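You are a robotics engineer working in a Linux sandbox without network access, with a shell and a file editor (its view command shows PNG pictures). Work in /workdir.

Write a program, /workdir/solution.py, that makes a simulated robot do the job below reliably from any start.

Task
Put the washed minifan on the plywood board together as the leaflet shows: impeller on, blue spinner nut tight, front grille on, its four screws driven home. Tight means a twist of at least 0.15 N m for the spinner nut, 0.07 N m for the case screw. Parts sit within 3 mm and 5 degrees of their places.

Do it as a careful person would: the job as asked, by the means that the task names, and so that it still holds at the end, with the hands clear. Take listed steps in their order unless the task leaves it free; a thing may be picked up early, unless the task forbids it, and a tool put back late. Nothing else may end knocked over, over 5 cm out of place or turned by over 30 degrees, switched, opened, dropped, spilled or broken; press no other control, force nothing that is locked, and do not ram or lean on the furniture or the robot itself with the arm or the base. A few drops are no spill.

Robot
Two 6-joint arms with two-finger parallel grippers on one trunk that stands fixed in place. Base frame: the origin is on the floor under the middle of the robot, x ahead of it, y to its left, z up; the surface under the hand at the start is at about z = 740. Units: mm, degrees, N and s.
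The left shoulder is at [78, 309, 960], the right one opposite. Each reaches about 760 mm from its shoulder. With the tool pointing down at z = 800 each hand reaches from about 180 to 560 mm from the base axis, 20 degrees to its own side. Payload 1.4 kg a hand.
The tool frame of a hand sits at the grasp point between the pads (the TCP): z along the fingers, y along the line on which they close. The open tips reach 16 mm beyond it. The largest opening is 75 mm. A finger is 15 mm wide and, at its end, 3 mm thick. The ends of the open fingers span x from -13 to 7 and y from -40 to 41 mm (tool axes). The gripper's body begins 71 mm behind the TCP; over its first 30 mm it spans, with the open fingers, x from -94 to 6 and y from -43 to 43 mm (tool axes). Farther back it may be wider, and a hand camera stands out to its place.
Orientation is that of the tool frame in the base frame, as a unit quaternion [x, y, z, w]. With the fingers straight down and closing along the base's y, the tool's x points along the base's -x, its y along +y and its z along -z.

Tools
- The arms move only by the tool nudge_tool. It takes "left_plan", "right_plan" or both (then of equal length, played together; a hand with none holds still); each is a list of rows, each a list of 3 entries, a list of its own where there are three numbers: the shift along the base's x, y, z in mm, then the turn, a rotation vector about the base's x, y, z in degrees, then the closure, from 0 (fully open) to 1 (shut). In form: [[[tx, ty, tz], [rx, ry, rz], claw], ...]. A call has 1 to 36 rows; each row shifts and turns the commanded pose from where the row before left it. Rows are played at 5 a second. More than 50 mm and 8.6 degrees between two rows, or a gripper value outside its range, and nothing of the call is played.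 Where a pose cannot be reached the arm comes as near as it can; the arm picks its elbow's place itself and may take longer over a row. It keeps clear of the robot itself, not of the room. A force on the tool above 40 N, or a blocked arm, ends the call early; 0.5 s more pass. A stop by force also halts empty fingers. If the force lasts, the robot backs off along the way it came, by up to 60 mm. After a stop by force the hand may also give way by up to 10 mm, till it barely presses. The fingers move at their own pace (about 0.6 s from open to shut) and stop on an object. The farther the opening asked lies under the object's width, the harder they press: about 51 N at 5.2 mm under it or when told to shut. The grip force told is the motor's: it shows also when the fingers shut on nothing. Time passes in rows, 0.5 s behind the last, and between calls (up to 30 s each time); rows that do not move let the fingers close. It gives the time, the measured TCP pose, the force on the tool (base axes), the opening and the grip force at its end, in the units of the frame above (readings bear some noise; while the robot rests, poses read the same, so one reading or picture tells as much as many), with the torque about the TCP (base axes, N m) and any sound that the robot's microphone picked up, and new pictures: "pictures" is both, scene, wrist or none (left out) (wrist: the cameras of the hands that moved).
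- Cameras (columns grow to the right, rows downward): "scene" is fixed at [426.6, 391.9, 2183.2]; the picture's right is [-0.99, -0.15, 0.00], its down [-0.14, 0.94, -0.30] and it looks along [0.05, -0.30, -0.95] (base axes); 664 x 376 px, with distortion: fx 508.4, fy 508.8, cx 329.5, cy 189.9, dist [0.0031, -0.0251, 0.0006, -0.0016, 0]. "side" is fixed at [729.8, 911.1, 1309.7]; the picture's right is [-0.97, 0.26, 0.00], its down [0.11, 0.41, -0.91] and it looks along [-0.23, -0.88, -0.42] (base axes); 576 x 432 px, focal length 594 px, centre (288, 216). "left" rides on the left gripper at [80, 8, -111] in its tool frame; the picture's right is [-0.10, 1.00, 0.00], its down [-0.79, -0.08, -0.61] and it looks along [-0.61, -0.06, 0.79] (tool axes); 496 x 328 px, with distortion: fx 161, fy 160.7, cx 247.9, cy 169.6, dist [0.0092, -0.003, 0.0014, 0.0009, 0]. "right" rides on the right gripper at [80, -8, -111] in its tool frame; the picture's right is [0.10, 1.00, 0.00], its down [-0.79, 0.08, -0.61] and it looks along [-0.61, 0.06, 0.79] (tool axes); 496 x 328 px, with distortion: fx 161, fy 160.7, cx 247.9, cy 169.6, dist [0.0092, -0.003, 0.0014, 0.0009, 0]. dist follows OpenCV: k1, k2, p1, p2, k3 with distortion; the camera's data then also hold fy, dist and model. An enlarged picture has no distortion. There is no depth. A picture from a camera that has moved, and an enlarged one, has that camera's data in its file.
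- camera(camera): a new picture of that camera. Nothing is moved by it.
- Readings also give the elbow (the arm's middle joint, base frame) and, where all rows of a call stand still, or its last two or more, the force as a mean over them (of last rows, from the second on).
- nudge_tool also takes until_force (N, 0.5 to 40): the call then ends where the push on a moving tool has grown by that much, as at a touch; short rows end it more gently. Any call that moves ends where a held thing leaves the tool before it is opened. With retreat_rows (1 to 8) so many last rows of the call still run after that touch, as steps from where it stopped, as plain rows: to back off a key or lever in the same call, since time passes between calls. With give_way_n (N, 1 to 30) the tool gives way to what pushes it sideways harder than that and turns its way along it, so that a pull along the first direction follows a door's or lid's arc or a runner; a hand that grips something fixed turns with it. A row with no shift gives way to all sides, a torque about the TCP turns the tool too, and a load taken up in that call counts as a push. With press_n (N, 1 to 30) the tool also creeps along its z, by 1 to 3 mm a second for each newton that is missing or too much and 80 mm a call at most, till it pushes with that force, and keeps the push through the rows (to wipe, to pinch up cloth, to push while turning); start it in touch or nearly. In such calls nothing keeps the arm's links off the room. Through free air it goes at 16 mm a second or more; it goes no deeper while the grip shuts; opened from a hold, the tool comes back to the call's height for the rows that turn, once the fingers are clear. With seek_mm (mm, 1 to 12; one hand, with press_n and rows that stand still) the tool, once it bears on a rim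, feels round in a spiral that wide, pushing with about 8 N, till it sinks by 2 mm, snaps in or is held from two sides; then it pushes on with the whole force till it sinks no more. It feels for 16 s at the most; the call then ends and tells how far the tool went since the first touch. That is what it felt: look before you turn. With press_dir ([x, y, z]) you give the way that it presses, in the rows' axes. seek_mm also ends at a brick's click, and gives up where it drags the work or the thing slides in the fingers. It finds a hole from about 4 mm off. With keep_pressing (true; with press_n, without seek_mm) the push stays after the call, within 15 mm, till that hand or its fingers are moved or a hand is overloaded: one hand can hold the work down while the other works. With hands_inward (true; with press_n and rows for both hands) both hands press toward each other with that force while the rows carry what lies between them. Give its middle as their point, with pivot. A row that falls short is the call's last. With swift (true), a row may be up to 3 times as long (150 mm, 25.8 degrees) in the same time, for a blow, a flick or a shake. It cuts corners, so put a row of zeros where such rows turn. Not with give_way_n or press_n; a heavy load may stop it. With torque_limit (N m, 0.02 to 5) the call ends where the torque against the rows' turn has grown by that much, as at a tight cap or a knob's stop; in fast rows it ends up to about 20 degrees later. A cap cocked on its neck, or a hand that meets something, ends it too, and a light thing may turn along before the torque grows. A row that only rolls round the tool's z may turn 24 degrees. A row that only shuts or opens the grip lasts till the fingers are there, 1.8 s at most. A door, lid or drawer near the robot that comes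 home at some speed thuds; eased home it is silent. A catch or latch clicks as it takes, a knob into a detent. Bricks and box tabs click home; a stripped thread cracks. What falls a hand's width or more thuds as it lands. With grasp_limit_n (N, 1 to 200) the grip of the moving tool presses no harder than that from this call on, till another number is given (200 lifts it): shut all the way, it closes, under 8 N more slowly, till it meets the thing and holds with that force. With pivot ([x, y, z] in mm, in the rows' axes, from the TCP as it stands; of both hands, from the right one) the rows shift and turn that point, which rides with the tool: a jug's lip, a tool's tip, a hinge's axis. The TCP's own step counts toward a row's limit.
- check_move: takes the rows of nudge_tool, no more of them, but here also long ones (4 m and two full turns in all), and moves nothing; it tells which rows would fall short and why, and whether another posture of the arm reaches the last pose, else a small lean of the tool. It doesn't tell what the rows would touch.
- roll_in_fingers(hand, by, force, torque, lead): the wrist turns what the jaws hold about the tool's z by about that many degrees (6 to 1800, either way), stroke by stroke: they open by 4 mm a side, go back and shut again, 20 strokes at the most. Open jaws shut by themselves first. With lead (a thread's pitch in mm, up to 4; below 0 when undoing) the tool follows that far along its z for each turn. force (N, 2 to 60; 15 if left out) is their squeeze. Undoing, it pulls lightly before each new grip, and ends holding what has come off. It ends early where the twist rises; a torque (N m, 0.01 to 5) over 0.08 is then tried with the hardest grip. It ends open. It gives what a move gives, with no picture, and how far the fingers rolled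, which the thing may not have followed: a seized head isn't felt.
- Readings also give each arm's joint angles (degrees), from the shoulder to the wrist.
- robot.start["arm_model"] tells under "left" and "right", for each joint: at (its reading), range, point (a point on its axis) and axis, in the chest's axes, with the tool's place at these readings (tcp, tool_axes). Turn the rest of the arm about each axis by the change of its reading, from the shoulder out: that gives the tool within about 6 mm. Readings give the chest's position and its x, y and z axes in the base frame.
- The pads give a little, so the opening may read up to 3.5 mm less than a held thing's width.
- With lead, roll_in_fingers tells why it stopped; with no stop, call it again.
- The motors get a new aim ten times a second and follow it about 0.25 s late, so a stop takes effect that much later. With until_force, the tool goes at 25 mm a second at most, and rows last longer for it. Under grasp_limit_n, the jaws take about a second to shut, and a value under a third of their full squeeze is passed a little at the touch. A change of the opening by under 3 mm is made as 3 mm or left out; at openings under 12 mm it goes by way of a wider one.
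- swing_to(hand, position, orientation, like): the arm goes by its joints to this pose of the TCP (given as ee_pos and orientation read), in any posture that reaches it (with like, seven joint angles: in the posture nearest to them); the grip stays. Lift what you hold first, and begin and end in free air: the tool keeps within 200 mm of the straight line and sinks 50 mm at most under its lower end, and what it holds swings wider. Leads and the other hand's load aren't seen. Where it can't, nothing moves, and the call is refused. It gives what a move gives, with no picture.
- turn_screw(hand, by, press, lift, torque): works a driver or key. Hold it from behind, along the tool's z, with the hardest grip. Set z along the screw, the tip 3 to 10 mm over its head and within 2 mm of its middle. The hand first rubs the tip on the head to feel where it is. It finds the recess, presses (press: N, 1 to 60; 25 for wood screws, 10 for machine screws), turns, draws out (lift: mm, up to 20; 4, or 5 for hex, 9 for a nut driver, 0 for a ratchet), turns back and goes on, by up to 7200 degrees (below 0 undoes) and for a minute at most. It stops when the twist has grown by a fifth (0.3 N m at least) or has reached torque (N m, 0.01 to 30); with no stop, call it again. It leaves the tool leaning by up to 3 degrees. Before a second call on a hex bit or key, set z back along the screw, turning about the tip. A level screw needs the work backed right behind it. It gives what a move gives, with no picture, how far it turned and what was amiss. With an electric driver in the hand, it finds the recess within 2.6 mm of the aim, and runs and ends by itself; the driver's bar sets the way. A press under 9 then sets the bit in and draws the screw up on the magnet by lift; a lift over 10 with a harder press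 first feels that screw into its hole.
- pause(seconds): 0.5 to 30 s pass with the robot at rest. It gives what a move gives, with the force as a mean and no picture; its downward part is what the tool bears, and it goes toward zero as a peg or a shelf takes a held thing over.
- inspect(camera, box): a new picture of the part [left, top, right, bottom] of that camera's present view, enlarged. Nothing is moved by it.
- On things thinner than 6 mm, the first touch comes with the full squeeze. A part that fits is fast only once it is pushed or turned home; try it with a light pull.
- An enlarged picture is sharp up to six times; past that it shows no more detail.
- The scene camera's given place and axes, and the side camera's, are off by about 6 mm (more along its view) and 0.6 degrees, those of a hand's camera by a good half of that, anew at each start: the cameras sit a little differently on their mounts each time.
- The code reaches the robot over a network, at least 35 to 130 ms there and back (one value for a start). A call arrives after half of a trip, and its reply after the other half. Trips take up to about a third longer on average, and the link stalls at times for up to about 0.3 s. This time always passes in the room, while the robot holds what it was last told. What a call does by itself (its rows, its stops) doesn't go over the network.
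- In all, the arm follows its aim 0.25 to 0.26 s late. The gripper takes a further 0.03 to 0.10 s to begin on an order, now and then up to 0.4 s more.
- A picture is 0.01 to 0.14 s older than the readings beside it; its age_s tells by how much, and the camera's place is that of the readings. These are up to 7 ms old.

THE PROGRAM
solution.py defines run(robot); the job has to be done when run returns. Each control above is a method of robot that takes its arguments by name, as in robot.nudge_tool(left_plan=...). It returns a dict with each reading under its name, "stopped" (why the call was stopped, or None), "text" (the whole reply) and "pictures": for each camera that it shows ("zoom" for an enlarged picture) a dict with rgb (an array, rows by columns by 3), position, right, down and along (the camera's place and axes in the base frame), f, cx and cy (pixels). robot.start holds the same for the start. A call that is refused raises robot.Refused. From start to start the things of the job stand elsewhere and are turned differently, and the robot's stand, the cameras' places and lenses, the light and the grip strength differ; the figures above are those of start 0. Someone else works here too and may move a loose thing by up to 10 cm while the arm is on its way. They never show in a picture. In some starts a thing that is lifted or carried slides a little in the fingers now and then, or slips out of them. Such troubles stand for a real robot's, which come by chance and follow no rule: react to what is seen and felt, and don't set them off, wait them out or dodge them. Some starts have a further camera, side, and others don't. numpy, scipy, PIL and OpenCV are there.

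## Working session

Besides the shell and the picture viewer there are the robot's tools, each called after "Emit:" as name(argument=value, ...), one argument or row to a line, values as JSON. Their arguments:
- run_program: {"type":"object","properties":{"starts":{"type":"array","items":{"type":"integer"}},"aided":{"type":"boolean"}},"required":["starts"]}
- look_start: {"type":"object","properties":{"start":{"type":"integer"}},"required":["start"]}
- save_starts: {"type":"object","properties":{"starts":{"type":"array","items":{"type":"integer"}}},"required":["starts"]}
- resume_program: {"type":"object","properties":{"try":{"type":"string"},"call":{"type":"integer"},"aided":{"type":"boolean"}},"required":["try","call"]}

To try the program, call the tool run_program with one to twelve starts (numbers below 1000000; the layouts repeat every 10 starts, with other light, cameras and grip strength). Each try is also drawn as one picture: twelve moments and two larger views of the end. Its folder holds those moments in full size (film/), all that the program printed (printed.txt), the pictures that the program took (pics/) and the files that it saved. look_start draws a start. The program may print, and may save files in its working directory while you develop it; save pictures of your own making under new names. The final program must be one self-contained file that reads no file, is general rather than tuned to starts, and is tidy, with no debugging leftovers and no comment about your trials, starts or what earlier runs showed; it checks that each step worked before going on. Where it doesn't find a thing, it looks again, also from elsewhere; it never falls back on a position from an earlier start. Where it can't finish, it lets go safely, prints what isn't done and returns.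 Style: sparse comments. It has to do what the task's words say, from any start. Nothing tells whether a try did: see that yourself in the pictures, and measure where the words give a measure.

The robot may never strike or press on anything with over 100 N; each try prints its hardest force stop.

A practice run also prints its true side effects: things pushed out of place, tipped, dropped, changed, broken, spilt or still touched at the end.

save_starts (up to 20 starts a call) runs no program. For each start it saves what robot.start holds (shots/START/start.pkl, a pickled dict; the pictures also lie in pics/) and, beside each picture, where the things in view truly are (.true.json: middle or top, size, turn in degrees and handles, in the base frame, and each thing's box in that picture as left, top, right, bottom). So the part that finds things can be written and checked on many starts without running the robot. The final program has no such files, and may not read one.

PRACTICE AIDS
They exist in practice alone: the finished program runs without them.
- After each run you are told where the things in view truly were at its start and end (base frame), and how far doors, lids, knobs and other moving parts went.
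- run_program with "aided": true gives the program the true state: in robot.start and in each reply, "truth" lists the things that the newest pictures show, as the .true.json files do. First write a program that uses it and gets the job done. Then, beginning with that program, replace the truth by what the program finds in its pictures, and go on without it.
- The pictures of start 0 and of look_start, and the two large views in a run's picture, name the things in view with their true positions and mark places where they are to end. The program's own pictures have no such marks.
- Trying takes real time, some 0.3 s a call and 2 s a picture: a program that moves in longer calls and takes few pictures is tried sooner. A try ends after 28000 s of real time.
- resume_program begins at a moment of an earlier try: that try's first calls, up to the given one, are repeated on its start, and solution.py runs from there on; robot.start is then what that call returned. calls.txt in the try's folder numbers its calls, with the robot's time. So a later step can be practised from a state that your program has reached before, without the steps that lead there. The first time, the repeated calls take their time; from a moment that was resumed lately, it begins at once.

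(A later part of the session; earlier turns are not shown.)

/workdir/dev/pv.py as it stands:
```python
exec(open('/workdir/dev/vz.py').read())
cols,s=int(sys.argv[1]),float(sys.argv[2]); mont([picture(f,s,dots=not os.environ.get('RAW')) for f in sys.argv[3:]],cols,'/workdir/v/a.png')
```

```bash
cd /workdir; python3 dev/pv.py 3 1.2 runs/055_start150/f111_screwdriver.pkl runs/055_start150/f113_screwdriver.pkl runs/055_start151/f058_screwdriver.pkl runs/055_start151/f059_screwdriver.pkl runs/055_start153/f103_screwdriver.pkl runs/055_start152/f115_screwdriver.pkl; grep -h -A3 "^#151 " runs/055_start151/log.txt | cut -c1-200; grep -h -A3 "^#372 " runs/055_start153/log.txt | cut -c1-200
```

```text
#151 travel t195.3 r at [206.66 -52.32 -36.43] err [-1.02 -0.79  1.04] [-0.09 -0.19 -0.05] F [-0.5 -1.2  0.9] M [-0.02, -0.02, -0.01] gap 57.8 0.0  
    f059_screwdriver score 0.56 n 105 off [-4.55  1.34  3.41 -0.39 -0.16  0.01] 0.1s
>> seize t195 screwdriver False 57.8 None
>> take_driver t195 157.0 False 57.8 ends [288.96  80.24 179.65 -92.87] [(array([236.33,  -6.16, -68.43]), 60, 21)]
#372 travel t444.9 r at [212.63  41.06 -36.44] err [-1.64  1.96  2.57] [ 0.09 -0.1   0.35] F [-0.1  0.5  0.1] M [0.01, 0.01, -0.01] gap 58.0 0.1  stops so far: 1, the hardest at 40 N
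    f105_screwdriver score 0.52 n 102 off [-0.74 -1.14 -0.52 -0.49 -0.36  0.01] 0.1s
>> seize t445 screwdriver False 58.0 None
>> take_driver t445 157.0 False 58.0 ends [ 151.78 -100.91  233.62   86.84] [(array([185.84,  -7.33, -74.51]), -117, 100)]
```

View /workdir/v/a.png

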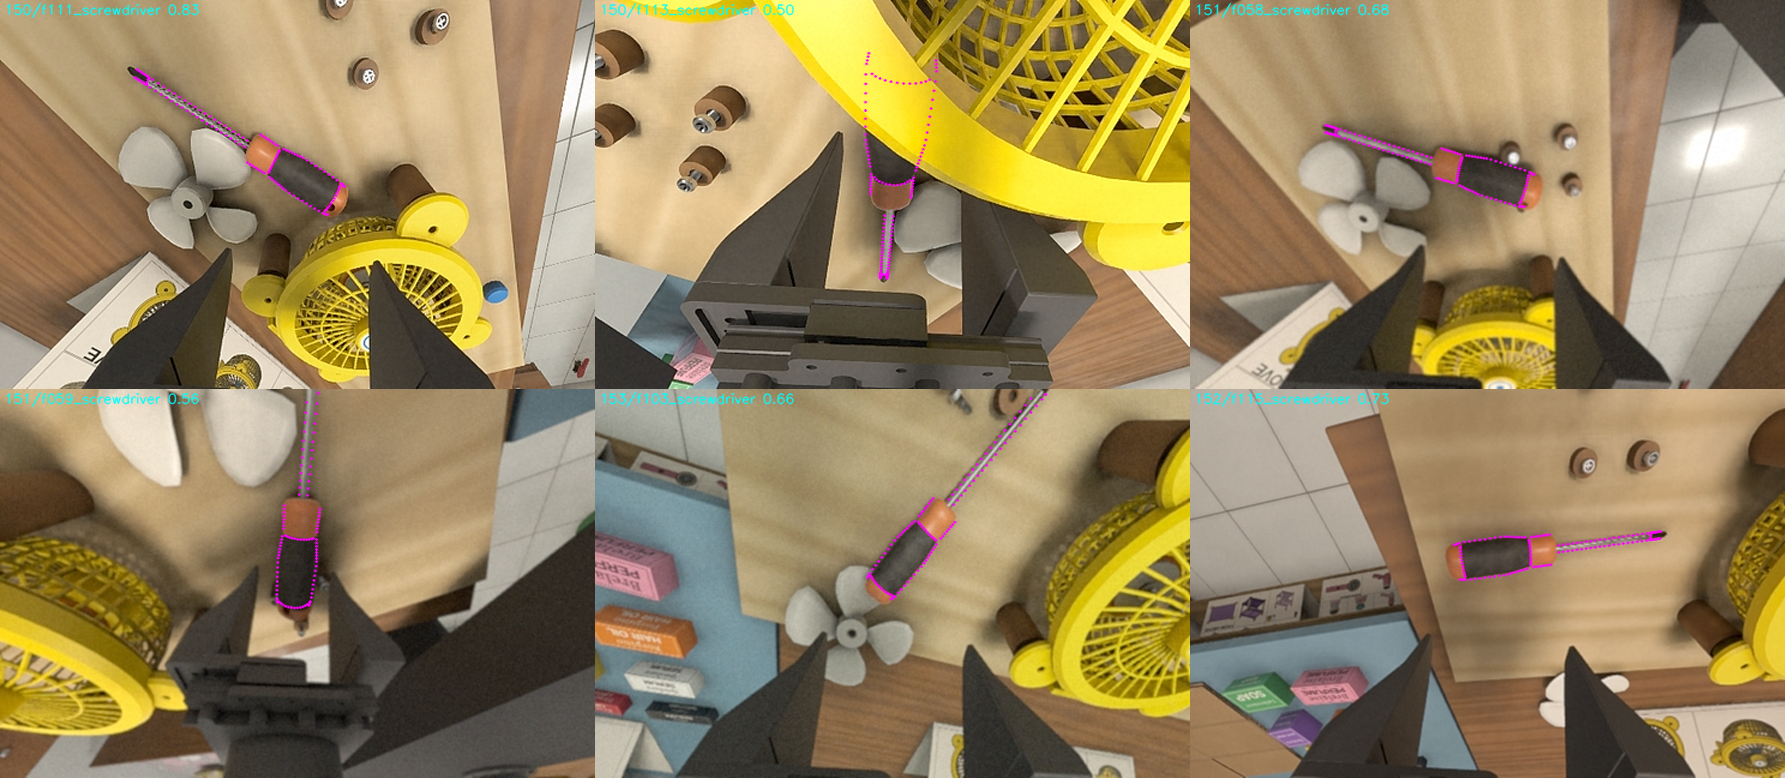

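```bash
cd /workdir; for s in 154 158 159; do echo == $s; tac runs/055_start$s/log.txt | awk '{print} /DROPPED/{exit}' | tac | grep -E "DROPPED|screwdriver score" | head -12 | cut -c1-130; done; grep -n "def screwdriver" -A22 src/c_parts.py; grep -n "class Fit" -A62 src/b_vision.py; grep -n "def spread" -A14 src/*.py; grep -n "def carried" -A8 src/*.py
```

```text
== 154
>> DROPPED at row 13 of 23 [(array([150.18, -22.17, -29.18]), 33, 140)]
    f099_screwdriver score 0.26 n 128 off [ 2.14 39.04 28.13 11.33 -0.04 -0.48] 0.1s
    f100_screwdriver score 0.20 n 101 off [ -0.32  -0.38 -16.45  -0.16  -0.05   0.01] 0.1s
    f101_screwdriver score 0.29 n 139 off [ 2.01 10.15 15.96 -5.77 -0.12  0.22] 0.1s
    f102_screwdriver score 0.36 n 138 off [ -0.59  -6.04 -15.85   8.22  -0.1   -0.36] 0.1s
    f104_screwdriver score 0.19 n 113 off [-0.2  27.96  3.86  6.36 -0.01 -0.28] 0.1s
    f105_screwdriver score 0.32 n 132 off [  0.12 -37.17  -2.28 -10.23  -0.24   0.46] 0.1s
    f106_screwdriver score 0.21 n 138 off [ 0.79  1.79 12.23  5.51  0.07 -0.22] 0.1s
    f107_screwdriver score 0.34 n 140 off [  0.91 -21.18 -14.33   1.78  -0.26  -0.06] 0.1s
    f108_screwdriver score 0.24 n 111 off [  0.33  -9.57 -17.18  -1.08  -0.1    0.06] 0.1s
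    f109_screwdriver score 0.28 n 134 off [  0.89 -70.85  10.46 -27.41  -0.08   1.19] 0.1s
    f111_screwdriver score 0.22 n 111 off [-0.22 59.19  8.75 18.93  0.02 -0.85] 0.1s
== 158
>> DROPPED at row 12 of 23 [(array([171.83, -12.21, -31.08]), 37, 29)]
    f123_screwdriver score 0.35 n 117 off [ -0.2   41.45 -15.09   9.06  -0.06  -0.4 ] 0.1s
    f124_screwdriver score 0.30 n 135 off [ 0.24 12.21  2.18  3.92 -0.02 -0.17] 0.1s
    f125_screwdriver score 0.30 n 112 off [ 0.14 40.55 21.99  8.27  0.07 -0.39] 0.1s
    f126_screwdriver score 0.26 n 95 off [ -0.61 -25.55 -21.38  -7.42  -0.05   0.33] 0.1s
    f127_screwdriver score 0.32 n 133 off [ 0.32  9.57 11.53 -0.92  0.12  0.03] 0.1s
    f128_screwdriver score 0.39 n 138 off [ 1.34 -4.06 17.84  0.96 -0.06 -0.04] 0.1s
    f130_screwdriver score 0.30 n 140 off [ 0.55 23.55  6.22  1.5  -0.05 -0.08] 0.1s
    f131_screwdriver score 0.28 n 138 off [-0.32 -2.8  -4.23  5.75  0.05 -0.23] 0.1s
    f132_screwdriver score 0.11 n 140 off [ 0.44 -4.2  10.38  3.75  0.   -0.16] 0.1s
    f133_screwdriver score 0.22 n 140 off [-0.24 67.12  4.38 19.4   0.02 -0.87] 0.1s
    f134_screwdriver score 0.18 n 140 off [ 0.19  0.72  1.45  0.37 -0.01 -0.02] 0.1s
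== 159
>> DROPPED at row 9 of 39 [(array([186.77, -66.75, -29.39]), -173, 33)]
    f054_screwdriver score 0.48 n 140 off [ 0.88 -6.94  2.98 -3.17 -0.06  0.13] 0.1s
    f055_screwdriver score 0.64 n 140 off [-0.94  7.   -3.14  3.32  0.27 -0.14] 0.2s
    f056_screwdriver score 0.40 n 116 off [ 2.8  -6.93  0.28 -0.48 -0.01  0.03] 0.1s
    f058_screwdriver score 0.44 n 140 off [ 1.83 -5.57  2.73 -3.09 -0.19  0.13] 0.1s
    f059_screwdriver score 0.64 n 140 off [ 0.37  8.6  -2.56  4.25  0.14 -0.17] 0.2s
    f060_screwdriver score 0.38 n 114 off [ 2.14 -5.43 -0.01 -0.06  0.02  0.02] 0.1s
    f062_screwdriver score 0.51 n 140 off [ 1.62 -5.95  3.5  -2.85 -0.14  0.12] 0.1s
    f063_screwdriver score 0.65 n 140 off [ 0.7   8.1  -3.54  3.68  0.01 -0.15] 0.2s
    f064_screwdriver score 0.36 n 114 off [ 1.74 -6.48  0.42 -0.45  0.02  0.03] 0.1s
    f066_screwdriver score 0.50 n 140 off [ 2.21 -3.76  3.21 -1.72 -0.21  0.07] 0.1s
    f067_screwdriver score 0.65 n 140 off [-0.39 11.06 -3.1   4.62  0.21 -0.19] 0.1s
161:def screwdriver(o):
162-    driver_tip(o)
163-    o.flanks(0 * Z, 13.8, 129, 148, 8, "dark", upper=16.6)
164-    o.flanks(0 * Z, 16.9, 152, 186, 8, "dark")
165-    o.flanks(0 * Z, 16.6, 191, 196, 4, "orange", upper=15.6)
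166-    o.band(189.5, 16, 24, "orange", -Z)
167-
168-
169-# A finger's edges as the hand's camera sees them: x, distance from the pad's plane, z (tool axes).
170-FINGER_BACK = np.array([[6, 3.15, 13], [6, 6, -3], [6, 7.4, -11], [6, 11.7, -22], [6, 18.75, -38]])
171-FINGER_FACE = np.array([[-4.6, -0.1, 15], [-18.2, 0.2, 2], [-26.7, 0.7, -8], [-38, 1.5, -20], [-53.8, 3, -34]])
172-FINGERTIP = np.linspace([[6, 0, 15.5], [6, 3, 15.5], [-4.6, 0, 15]], [[6, 0, -11], [6, 7.4, -11], [-29, 0.7, -11]], 10)
173-
174-
175-def open_fingers(o):
176-    for sign in (1, -1):
177-        place = lambda p: (np.asarray(p) + (0, 37.5, 0)) * (1, sign, 1)
178-        for edge, out in ((FINGER_BACK, sign * Y), (FINGER_FACE, -sign * Y)):
179-            for a, b in zip(edge, edge[1:]):
180-                o.line(place(a + 0.1 * (b - a)), place(b + 0.1 * (a - b)), 8, out, "dark")
181-        o.line(place((3, -0.1, 15)), place((-3.7, -0.1, 15)), 6, -sign * Y, "dark")
182-        o.line(place((6, 1.1, 15.5)), place((6, 1.9, 15.5)), 4, Z, "dark")
183-
231:class Fit:
232-    """The pose of an outline in a shot, from a guess and its covariance. score is the share of edges found."""
233-
234-    def __init__(self, shot, model, guess, doubt, tries=4):
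235-        self.shot, self.model, self.guess, self.doubt = shot, model, guess, doubt
236-        self.pose, self.score, self.merit, self.count = guess, 0.0, -np.inf, 0
237-        self.information = np.zeros((6, 6))
238-        for start in self.starts(tries):
239-            self.refine(start)
240-
241-    def starts(self, tries):
242-        """Draws poses from the covariance and slides each over the picture."""
243-        shot, found = self.shot, []
244-        first = Edges(shot, self.model, self.guess, 40)
245-        if len(first.points) < 8:
246-            return []
247-        middle = first.points.mean(0)
248-        slope = slopes(lambda x: shot.pixel(at(stepped(self.guess, x), middle)), 6)
249-        scatter = slope @ self.doubt @ slope.T + 0.5 * np.eye(2)
250-        gain = self.doubt @ slope.T @ np.linalg.inv(scatter)
251-        reach = 3 * np.sqrt(scatter.diagonal().max())
252-        blur = float(np.clip(np.ceil(reach / 20), 1, 3))
253-        line = np.arange(-min(reach // blur, 45), min(reach // blur, 45) + 1) * blur
254-        grid = np.stack(np.meshgrid(line, line), -1).reshape(-1, 2)
255-        far = (grid @ np.linalg.inv(scatter) * grid).sum(1)
256-        grid, far = grid[far < 10], far[far < 10]
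257-        draws = np.random.default_rng(0).multivariate_normal(np.zeros(6), self.doubt, tries)
258-        draws[0] = 0
259-        for x in draws - draws @ slope.T @ gain.T:
260-            edges = Edges(shot, self.model, stepped(self.guess, x), 40)
261-            if len(edges.points) < 8:
262-                continue
263-            contrast = edges.fall(shot, edges.pixel[:, None] + grid, blur, blur)[1]
264-            merit = edges.weight @ np.tanh(contrast / 0.25) * np.exp(-far / 40)
265-            for _ in range(2):
266-                best = merit.argmax()
267-                found.append((merit[best], stepped(self.guess, x + gain @ grid[best])))
268-                merit[np.linalg.norm(grid - grid[best], axis=1) < 3 * blur] = -1e9
269-        return [self.guess] + [T for _, T in sorted(found, key=lambda item: -item[0])[:2 + tries // 3]]
270-
271-    def refine(self, T):
272-        shot, prior = self.shot, np.linalg.inv(self.doubt)
273-        for reach in (7, 6, 4.5, 3.5, 2.5, 2, 1.5):
274-            edges = Edges(shot, self.model, T)
275-            if len(edges.points) < 8:
276-                return
277-            away, found, contrast = edges.nearest(shot, reach)
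278-            slope = slopes(lambda x: (shot.pixel(at(stepped(T, x), edges.points)) * edges.normal).sum(1), 6)
279-            x, noise = np.zeros(6), max(reach / 4, 0.5)
280-            before, link = offset(self.guess, T), slopes(lambda x: offset(self.guess, stepped(T, x)), 6)
281-            for _ in range(4):
282-                w = found * edges.weight / (1 + ((away - slope @ x) / noise) ** 2) / noise ** 2 / 3
283-                information = slope.T @ (w[:, None] * slope)
284-                x = np.linalg.solve(information + link.T @ prior @ link, slope.T @ (w * away) - link.T @ prior @ before)
285-            T = stepped(T, x)
286-        close = found * np.exp(-((away - slope @ x) / 1.2) ** 2) * edges.weight
287-        merit = close @ np.tanh(abs(contrast) / 0.15) - 0.5 * before @ prior @ before
288-        if merit > self.merit:
289-            self.pose, self.merit, self.information = T, merit, information
290-            self.score, self.count = close.sum() / edges.weight.sum(), len(close)
src/a_geom.py:80:def spread(*deviations):
src/a_geom.py-81-    """A pose's covariance from deviations along and about its axes: two numbers, or six."""
src/a_geom.py-82-    return np.diag(np.repeat(deviations, 6 // len(deviations)) ** 2.0)
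src/a_geom.py-83-
src/a_geom.py-84-
src/a_geom.py-85-def carried(doubt, T):
src/a_geom.py-86-    """The covariance of G @ T, given that of G."""
src/a_geom.py-87-    slope = slopes(lambda x: offset(T, stepped(np.eye(4), x) @ T), 6)
src/a_geom.py-88-    return slope @ doubt @ slope.T
src/a_geom.py-89-
src/a_geom.py-90-
src/a_geom.py-91-def circle(radius, n=12):
src/a_geom.py-92-    return [radius * rot(Z * a)[:, 0] for a in np.arange(n) * 360 / n]
src/a_geom.py-93-
src/a_geom.py-94-
src/a_geom.py:85:def carried(doubt, T):
src/a_geom.py-86-    """The covariance of G @ T, given that of G."""
src/a_geom.py-87-    slope = slopes(lambda x: offset(T, stepped(np.eye(4), x) @ T), 6)
src/a_geom.py-88-    return slope @ doubt @ slope.T
src/a_geom.py-89-
src/a_geom.py-90-
src/a_geom.py-91-def circle(radius, n=12):
src/a_geom.py-92-    return [radius * rot(Z * a)[:, 0] for a in np.arange(n) * 360 / n]
src/a_geom.py-93-
```

```bash
cd /workdir; cat src/d_arm.py; cat dev/vz.py; cat dev/t130.py
```

```text
# ---------------------------------------------------------------- the arms
# Joints: turn, shoulder, elbow, wrist pitch, wrist side, roll.

SHOULDER, UPPER_ARM, FOREARM, WRIST, ELBOW_KINK = 20.0, 264.0, 252.2, 74.0, 13.76
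WRIST_TO_TCP = np.array([44, 0, 166.3])
LOWEST = np.array([-148, -88, 2, -88, -88, -118])
HIGHEST = np.array([148, 118, 175, 88, 88, 118])
STIFFNESS = np.array([300, 450, 270, 12.5, 12, 12]) * 1000 / np.degrees(1) ** 2
MID_REACH = np.array([0, 25, 110, 45, 0, 0])
OPEN, FINGER_CORNER = 75.0, np.array([6, 0, 15.5])
# The hand but for its fingertips, from the camera round to the gripper's body: x, half width, z.
HAND_PROFILE = np.array([[101, 22, -119], [88, 22, -105], [40, 12, -120], [6, 50, -70], [6, 30, -38], [6, 19, -11],
                         [-29, 14, -11], [-75, 35, -55], [-80, 50, -58], [-105, 50, -58], [-70, 50, -62], [-30, 50, -66], [6, 50, -70]])
HAND_HULL = np.vstack([np.linspace(HAND_PROFILE[:-1], HAND_PROFILE[1:], 3).reshape(-1, 3) * (1, y, 1) for y in np.linspace(-1, 1, 5)])
CAMERA_HULL = np.vstack([HAND_PROFILE[:3] * (1, y, 1) - z * Z for y in (-1, 1) for z in (0, 30)])
BEAM_EDGE = 125, 893


class Failed(Exception):
    pass


def forward(base, q):
    turn = rot(Z * q[0])
    upper, fore, wrist = (turn @ rot(Y * a) for a in (q[1], q[1] + q[2] - ELBOW_KINK, q[1] + q[2] + q[3]))
    R = wrist @ rot(-X * q[4]) @ rot(Z * q[5])
    links = SHOULDER * turn[:, 0] + UPPER_ARM * upper[:, 2] + FOREARM * fore[:, 2] + WRIST * wrist[:, 2]
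    return pose(base + links + R @ WRIST_TO_TCP, R)


def inverse(base, T):
    w = at(T, -WRIST_TO_TCP) - base
    turn = heading(w)
    w, R = w @ rot(Z * turn), rot(-Z * turn) @ T[:3, :3]
    pitch = heading((R[2, 2], R[0, 2])) % 360
    side = np.degrees(np.arcsin(R[1, 2]))
    r, _, h = w - WRIST * rot(Y * pitch)[:, 2] - SHOULDER * X
    bend = np.arccos(np.clip((r * r + h * h - UPPER_ARM ** 2 - FOREARM ** 2) / (2 * UPPER_ARM * FOREARM), -1, 1))
    shoulder = heading((h, r)) - heading((UPPER_ARM + FOREARM * np.cos(bend), FOREARM * np.sin(bend)))
    elbow = np.degrees(bend) + ELBOW_KINK
    roll = heading(rot(X * side) @ rot(-Y * pitch) @ R[:, 0])
    return np.array([turn, shoulder, elbow, pitch - shoulder - elbow, side, roll])


def joint_errors(q, bias):
    """How far the joints are from their readings q.

    bias holds six fixed offsets, which turn the tool but hardly shift it in mid reach, and the shift
    that is left there. Near full stretch the joints cannot make up for the offsets' whole shift.
    """
    q = np.r_[q[:2], max(q[2], ELBOW_KINK + 2), q[3:]]
    way = bias[6:] + (forward(0, MID_REACH) - forward(0, MID_REACH + bias[:6]))[:3, 3]
    made_up = 1000 * (inverse(0, pose(way / 1000) @ forward(0, q)) - q)
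    return bias[:6] + made_up * 8 / max(abs(made_up).max(), 8)


def off_trunk(T):
    """How far a hand with this pose stays from the beam that carries the arms."""
    return np.linalg.norm(np.maximum(at(T, HAND_HULL)[:, ::2] - BEAM_EDGE, 0), axis=1).min()


def kept_off_trunk(T):
    return shift(x=max(24 - off_trunk(T), 0)) @ T


class Hand:
    """An arm with its gripper and camera.

    The joints' readings are off by some degrees. Each sight of the fan refines these errors and the
    board's pose (the cage's frame, x toward the screwdriver), and all poses here are corrected by them.
    """

    def __init__(self, robot, side):
        self.robot, self.side = robot, side
        start = robot.start
        self.base = np.add(start["chest position"], start["arm_model"][side]["point"][0] * (X + Y))
        self.bias, self.board, self.claw = np.zeros(9), shift(z=TABLE + BOARD + RIM_HEIGHT), 0.0
        self.doubt = np.diag(np.array([1, 1, 1, 4, 3, 4, 4, 4, 7, 300, 300, 1, 0.2, 0.2, 90]) ** 2)
        self.fan, self.load, self.homes = cage, None, {}
        self.take(start)
        self.aim = self.reading
        self.wide = Shot(start["pictures"][side])
        self.mount = inv(self.reading) @ self.wide.camera

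    def take(self, reply):
        self.reply = reply
        R = Rotation.from_quat(reply[self.side + "_orientation"]).as_matrix()
        self.reading = pose(reply[self.side + "_ee_pos"], R)
        self.joints = inverse(self.base, self.reading)
        self.gap = reply[self.side + "_finger_gap"]
        self.force, self.moment = np.array(reply[self.side + "_ft_force"]), np.array(reply[self.side + "_moment"])
        self.twist = self.moment[2]

    @property
    def pose(self):
        return self.true_pose(self.joints, self.bias)

    def true_pose(self, q, bias):
        return forward(self.base, q + joint_errors(q, bias))

    def angles(self, T):
        """What the joints read when the hand truly has this pose."""
        q = true = inverse(self.base, T)
        for _ in range(5):
            q = true - joint_errors(q, self.bias)
        return q

    def room(self, T, bend=8):
        """The degrees that the nearest joint has left at this pose, if the elbow is to keep this bend."""
        q = self.angles(T)
        stretch = min(q[2], inverse(self.base, T)[2]) - ELBOW_KINK - bend
        return min((q - LOWEST).min(), (HIGHEST - q).min(), stretch)

    def pushing(self, T, point, force):
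        """The pose to aim at so that the soft joints, held at T, push with this force at a point of the hand."""
        q = self.angles(T)
        lever = slopes(lambda x: at(forward(self.base, q + x), point), 6)
        return self.true_pose(q + force @ lever / STIFFNESS, self.bias)

    def catch_up(self, share):
        """Takes a share of the joints' present lag into account in all later moves."""
        self.aim = stepped(self.aim, share * offset(self.aim, self.reading))

    def toward(self, point):
        return heading(np.asarray(point) - self.base)

    def rows(self, last, goals, pace):
        rows = []
        for goal in goals:
            aim = forward(self.base, self.angles(goal))
            way, turn = aim[:3, 3] - last[:3, 3], rotvec(aim @ inv(last))
            n = int(max(np.ceil(norm(way) / pace[0]), np.ceil(norm(turn) / pace[1]), 1))
            rows, last = rows + n * [[(way / n).tolist(), (turn / n).tolist(), self.claw]], aim
        return rows, last

    def move(self, *goals, gap=None, pace=(30, 8), rest=0, **how):
        """Goes through the poses in straight lines. Returns why it was stopped, or None."""
        self.claw = self.claw if gap is None else 1 - gap / OPEN
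        rows, self.aim = self.rows(self.aim, goals, pace)
        rows += rest * [[[0, 0, 0], [0, 0, 0], self.claw]]
        for first in range(0, len(rows), 36):
            self.take(self.robot.nudge_tool(**{self.side + "_plan": rows[first:first + 36]}, **how))
            stopped = self.reply["stopped"] or ("out of reach" if "out of reach" in self.reply["text"] else None)
            if stopped:
                self.aim = self.reading
                return stopped
        return None

    def settle(self, goal, point=0 * Z, within=0.6):
        """Brings a point of the hand to its place, although the joints lag. Eases off where it bears on something."""
        for _ in range(5):
            miss = (at(self.pose, point) - at(goal, point)) * (1, 1, 0.5)
            if self.force[2] > 8:
                self.move(shift(z=2 * max(miss[2], 0)) @ goal)
                break
            if max(norm(miss), norm(offset(self.pose, goal)[3:])) < within:
                break
            self.aim = self.reading
            if self.move(goal, pace=(10, 4)):
                break

    def lower(self, goal):
        """Comes down to the goal, at the last in small steps, or as far as it can without bearing on something."""
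        for z in (6, 3, 0):
            if self.move(shift(z=z) @ goal, pace=(5, 4), rest=1) or self.force[2] > 10:
                break

    def can(self, *goals):
        """Whether the arm can go through the poses without meeting its limits or the trunk."""
        if min(map(self.room, goals)) < 2 or min(map(off_trunk, goals)) < 16:
            return False
        route = self.route(goals[0], 80)[:-1]
        rows, _ = self.rows(self.reading, route[::len(route) // 15 + 1] + list(goals), (500, 120))
        return "fall short" not in self.robot.check_move(**{self.side + "_plan": rows[:36]})["text"]

    def clear(self, T):
        """Whether the hand stays off the board and the fan, with its knob, rim and ears, at this pose."""
        p = at(inv(self.board) @ T, HAND_HULL)
        r, ear = np.hypot(p[:, 0], p[:, 1]), np.linalg.norm(abs(p[:, :2]) - HOLES[1, :2], axis=1)
        zones = [(r < 70) & (self.fan is cage), r < 35, r < 108, ear < 34]
        return (p[:, 2] > np.select(zones, [-30, 35, 19, 11], 5 - RIM_HEIGHT)).all()

    def leeway(self, poses, gap, solids):
        """About how far the gripper and its camera stay from some solids on the board at these poses."""
        points = np.vstack([at(inv(T) @ self.board, solid) for T in poses for solid in solids])
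        pieces = (ConvexHull(piece).equations for piece in (*gripper_hulls(gap), CAMERA_HULL))
        return min((points @ planes[:, :3].T + planes[:, 3]).max(1).min() for planes in pieces)

    def shot(self, point=None, radius=0.0):
        """A picture of a ball round the point, or of the whole view, with the gripper masked."""
        self.wide.camera = self.pose @ self.mount
        size = np.array(self.wide.free.shape[::-1])
        middle, half = size / 2, size / 2
        if point is not None:
            depth = max(self.wide.local(point)[2], 30)
            half = size * np.clip(self.wide.f * radius * norm(self.wide.local(point)) / depth ** 2 / size[1], 1 / 12, 0.5)
            middle = np.clip(self.wide.pixel(point), half, size - half)
        box = [int(round(a)) for a in np.r_[middle - half, middle + half]]
        shot = Shot(self.robot.inspect(camera=self.side, box=box)["pictures"]["zoom"], self.wide.camera)
        shot.hide_gripper(self.pose, self.gap)
        return shot

    def viewpoint(self, point, distance, lean=0, aside=0, askance=0):
        """A pose over the fan and off the trunk, near this lean, from which the camera sees the point clear of the fingers."""
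        for more in sorted(range(-40, 61, 5), key=abs):
            R = leaning(self.toward(point) + aside, lean + more)
            T = pose(point - distance * R @ rot(-Y * 16)[:, 2], rot(Z * askance) @ R) @ pose(-self.mount[:3, 3])
            T = shift(max(190 - (T @ self.mount)[0, 3], 0), 0, max(self.board[2, 3] + 62 - T[2, 3], 0)) @ T
            if self.room(T, 22) > 2 and self.clear(T) and self.can(T):
                return T
        return None

    def raised(self, T, height):
        """T at least this high over the rim and with its load over all things, drawn in as far as the reach asks."""
        p = at(inv(self.board) @ T, np.vstack([HAND_HULL, self.load.hull]) if self.load else HAND_HULL)
        under = np.interp(np.hypot(p[:, 0], p[:, 1]), (140, 210), (42, -42)) - p[:, 2]
        T = kept_off_trunk(shift(z=max(self.board[2, 3] + height - T[2, 3], under.max(), 0)) @ T)
        for _ in range(15):
            if inverse(self.base, T)[2] < ELBOW_KINK + 15:
                T = pose(10 * unit((self.base - T[:3, 3]) * (X + Y))) @ T
        return self.true_pose(np.clip(self.angles(T), LOWEST + 2, HIGHEST - 2), self.bias)

    def route(self, goal, height):
        a, b = (inverse(self.base, self.raised(T, height)) for T in (self.pose, goal))
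        steps = np.linspace(a, b, int(abs(b - a).max() / (4 if self.load else 15)) + 2)
        return [self.raised(forward(self.base, q), height) for q in steps] + [goal]

    def travel(self, goal, height=80, gap=None):
        """Up, across and down to the goal, through free air. Ends early if the load falls."""
        for more in (0, 60, 120):
            self.aim = self.reading
            stopped = self.move(*self.route(goal, height + more), gap=gap, rest=1)
            if not stopped or "left the tool" in stopped:
                return stopped or self.settle(goal, within=5)
            self.move(shift(40, 0, 20) @ self.pose)
        raise Failed(f"the {self.side} arm was stopped on its way: {stopped}")

    def release(self, opening):
        """Takes the strain off the joints, opens the fingers and draws them off upward."""
        self.load = None
        self.move(shift(z=-1) @ self.pose)
        self.move(gap=opening, rest=1)
        self.move(shift(z=15) @ self.pose, shift(z=45) @ self.pose, pace=(8, 4))

    def park(self, height=170):
        yaw = np.sign(self.base[1]) * 30
        self.travel(self.raised(pose((self.base + 300 * rot(Z * yaw)[:, 0]) * (X + Y), leaning(yaw, 10)), height))

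    def seen_with(self, x, T):
        """Where T on the board would show if the offsets and the board's pose were off by x."""
        true = self.true_pose(self.joints, self.bias + x[:9])
        return self.pose @ inv(true) @ stepped(self.board, x[9:]) @ inv(self.board) @ T

    def doubt_of(self, T):
        slope = slopes(lambda x: offset(T, self.seen_with(x, T)), 15)
        return slope @ self.doubt @ slope.T + spread(1.5, 0.3)

    def learn(self, seen, information):
        """Takes in a sight of the board's frame."""
        noise = np.linalg.inv(information + 1e-4 * np.eye(6)) + spread(0.8, 0.15)
        misfit = lambda x: offset(seen, self.seen_with(x, self.board))
        x = np.zeros(15)
        for _ in range(4):
            slope = slopes(lambda dx: misfit(x + dx), 15)
            gain = self.doubt @ slope.T @ np.linalg.inv(slope @ self.doubt @ slope.T + noise)
            x = gain @ (slope @ x - misfit(x))
        self.bias, self.board = self.bias + x[:9], stepped(self.board, x[9:])
        self.doubt = self.doubt - gain @ slope @ self.doubt + np.diag(6 * [0.03 ** 2] + 3 * [0.2 ** 2] + 6 * [0])
        self.doubt = (self.doubt + self.doubt.T) / 2

    def expect_board(self, board, shifted, turned):
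        """Forgets where on the table the board lies, but for this guess."""
        self.board = board
        for k, deviation in ((9, shifted), (10, shifted), (14, turned)):
            self.doubt[k], self.doubt[:, k] = 0, 0
            self.doubt[k, k] = deviation ** 2

    def find_camera(self):
        """Corrects the camera's place on the hand by the open fingers, seen against a light ground."""
        fit = Fit(self.bare_shot(), open_fingers, self.pose, spread(3, 0.3), 8)
        if fit.score > 0.75:
            self.mount = inv(fit.pose) @ self.pose @ self.mount
        return fit.score > 0.75

    def bare_shot(self):
        shot = self.shot(at(self.pose, (0, 0, 0)), 38)
        shot.free[:] = 1
        return shot
import sys,json,pickle,glob,os,time
sys.path.insert(0,'/workdir/dev')
from mont import mont
for f in sorted(glob.glob('/workdir/src/*.py')): exec(compile(open(f).read(),f,'exec'))
np.set_printoptions(precision=2,suppress=True,linewidth=170)
def overlay(shot,items,s=1.5,gamma=1):
    im=np.ascontiguousarray((255*(shot.rgb[...,::-1]/255)**gamma).astype(np.uint8)); im[shot.free==0]//=2
    im=cv2.resize(im,None,fx=s,fy=s,interpolation=cv2.INTER_CUBIC)
    for (model,T),col in zip(items,[(255,0,255),(255,255,0),(0,0,255)]):
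        for u,v in (Edges(shot,model,T).pixel+.5)*s-.5: cv2.circle(im,(int(u*16),int(v*16)),14,col,-1,cv2.LINE_AA,4)
    return im
def marks(shot,model,T,s=3,gamma=1,crop=None,tone=None):
    im=np.ascontiguousarray((255*(shot.rgb[...,::-1]/255)**gamma).astype(np.uint8))
    if tone: im=cv2.cvtColor(cv2.normalize(shot.tone(tone),None,0,255,cv2.NORM_MINMAX).astype(np.uint8),cv2.COLOR_GRAY2BGR)
    im[shot.free==0]//=2
    im=cv2.resize(im,None,fx=s,fy=s,interpolation=cv2.INTER_CUBIC); e=Edges(shot,model,T)
    if len(e.points)<1: return im
    a,f,g=e.nearest(shot,2)
    for (u,v),k,w in zip((e.pixel+.5)*s-.5,f,a): cv2.circle(im,(int(u*16),int(v*16)),20,(0,0,255) if not k else (0,200,0) if abs(w)<.8 else (255,0,255),-1,cv2.LINE_AA,4)
    if crop is not None:
        lo=np.maximum((e.pixel.min(0)-crop)*s,0).astype(int); hi=((e.pixel.max(0)+crop)*s).astype(int); im=im[lo[1]:hi[1],lo[0]:hi[0]]
    return np.ascontiguousarray(im)
def diagnose(items,model,reach=2.5):
    """items: (shot,T). per call site in the model: share found, median offset px and mm"""
    import inspect, collections
    acc=collections.defaultdict(list)
    for shot,T in items:
        o=Outline(at(inv(T),shot.camera[:3,3])); sites=[]; add=o.add
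        def spy(*a,**k):
            f=sys._getframe(1)
            while 'b_vision' in f.f_code.co_filename: f=f.f_back
            sites.append((f.f_code.co_filename,f.f_lineno)); add(*a,**k)
        o.add=spy; model(o)
        for site,part in zip(sites,o.parts):
            if len(part[0])==0: continue
            e=Edges(shot,lambda q:q.parts.append(part),T)
            if len(e.points)==0: continue
            a,f,g=e.nearest(shot,reach); d=shot.local(at(T,e.points))[:,2]/shot.f
            acc[site]+=list(zip(a,f,g,a*d))
    import linecache
    for site,v in sorted(acc.items()):
        v=np.array(v); k=v[:,1]>0
        if k.any(): print('%4d found %.2f px %5.2f mm %5.2f mad %.2f con %.2f |'%(len(v),k.mean(),np.median(v[k,0]),np.median(v[k,3]),np.median(abs(v[k,0]-np.median(v[k,0]))),np.median(v[k,2])),linecache.getline(*site).strip()[:80])
def load(f):
    d=pickle.load(open(f,'rb')); s=Shot(dict(rgb=cv2.imdecode(d['rgb'],1),f=d['f'],cx=d['centre'][0],cy=d['centre'][1]),d['camera']); s.free=cv2.imdecode(d['free'],0); return s,d
def picture(f,s=1,gamma=.8,dots=True):
    shot,d=load(f); im=np.ascontiguousarray((255*(shot.rgb[...,::-1]/255)**gamma).astype(np.uint8))
    im=cv2.resize(im,None,fx=s,fy=s,interpolation=cv2.INTER_CUBIC if s>=1 else cv2.INTER_AREA)
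    if dots:
        for u,v in (d.get('pixel',np.zeros((0,2)))+.5)*s-.5: cv2.circle(im,(int(u*16),int(v*16)),12,(255,0,255),-1,cv2.LINE_AA,4)
    cv2.putText(im,f.split('start')[-1][:-4]+' %.2f'%d.get('score',0),(4,14),0,.45,(255,255,0),1,cv2.LINE_AA)
    return im
def hand_from(meta, fan=None):
    h=Hand.__new__(Hand); h.side=meta['side']; h.base=meta['base']; h.joints=meta['joints']; h.bias=meta['bias']; h.mount=meta['mount']; h.board=meta['board']; h.gap=meta['gap']; h.aim=meta['aim']
    h.fan=fan or grille; h.load=None; h.homes={}; h.can=lambda *g: min(map(h.room,g))>=2
    return h
import sys
src=open('/workdir/dev/mock.py').read().split("if __name__")[0]
exec(src)
_td=take_driver; used=[]
def take_driver(hand,part,seen,grip): used.append(int(part.grip[2])); return _td(hand,part,seen,grip)
for n in eval(sys.argv[1]):
    W=World(n); L,R=Hand(W,'left'),Hand(W,'right'); draw_board(L,R); R.fan=grille; W.gr.on='fan'; W.gr.T=np.eye(4)
    print('board',W.board[:3,3],heading(W.board[:3,0])); rng=np.random.default_rng(n); cases=[(325,-11,-90),(154,17,225)]
    while len(cases)<int(sys.argv[2]):
        m=rng.uniform(60,220),rng.uniform(-200,80),rng.uniform(0,360)
        p=at(pose((m[0],m[1],-87))@spin(m[2])@pose(-at(DRIVER.rest,DRIVER.middle)*X)@DRIVER.rest,np.linspace(0*Z,205*Z,21)); r=np.where(np.arange(21)>10,14,3)
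        if all((np.hypot(*(p-c).T[:2])-r).min()>rad for c,rad,b,t in SOLIDS if c[2]+b<-59): cases.append(m)
    for m in cases:
        W.dr.T=pose((m[0],m[1],-87-14*(abs(np.array(m[:2]))>BOARD_SIZE/2).any()))@spin(m[2])@pose(-at(DRIVER.rest,DRIVER.middle)*X)@DRIVER.rest
        ends=at(W.dr.T,[0*Z,205*Z])[:,:2].round(); used.clear(); t=W.t; c=time.time()
        try: fetch_driver(R); out='%3.0f s'%(W.t-t)
        except Failed as e: out=str(e)
        W.dr.hand=None; W.held['right']=None; R.load=None
        print('  tip',ends[0],'end',ends[1],used,out,'cpu %.0f'%(time.time()-c),flush=True)
```

```bash
cd /workdir; python3 dev/pv.py 3 1.2 runs/055_start154/f099_screwdriver.pkl runs/055_start154/f101_screwdriver.pkl runs/055_start154/f104_screwdriver.pkl runs/055_start158/f123_screwdriver.pkl runs/055_start158/f127_screwdriver.pkl runs/055_start159/f055_screwdriver.pkl; grep -n "class Ground" -A52 src/e_board.py; grep -n "SOLIDS\b\|^PEGS\|^FIXTURE\|^HOLDERS\|RIM_HEIGHT.*=" src/c_parts.py src/b_vision.py src/a_geom.py
```

```text
src/c_parts.py:7:HOLDERS = np.array([[174, -126, -70], [220, -126, -70], [174, -76, -70], [220, -76, -70.0]])
src/c_parts.py:8:TABLE, BOARD, RIM_HEIGHT, EAR_TOP = 740.0, 14.0, 87.0, 6.0
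src/c_parts.py:12:SOLIDS = [*((top, 9, -17, 0) for top in HOLDERS), *((hole, *size) for size in ((26, -2, EAR_TOP), (16, -87, -2)) for hole in HOLES),
src/c_parts.py:14:FIXTURE = [point + cylinder(*size) for point, *size in SOLIDS]
src/c_parts.py:15:PEGS = FIXTURE[:len(HOLDERS)]
src/c_parts.py:190:    return min(outside((points - point).T, *size) for point, *size in SOLIDS)
```

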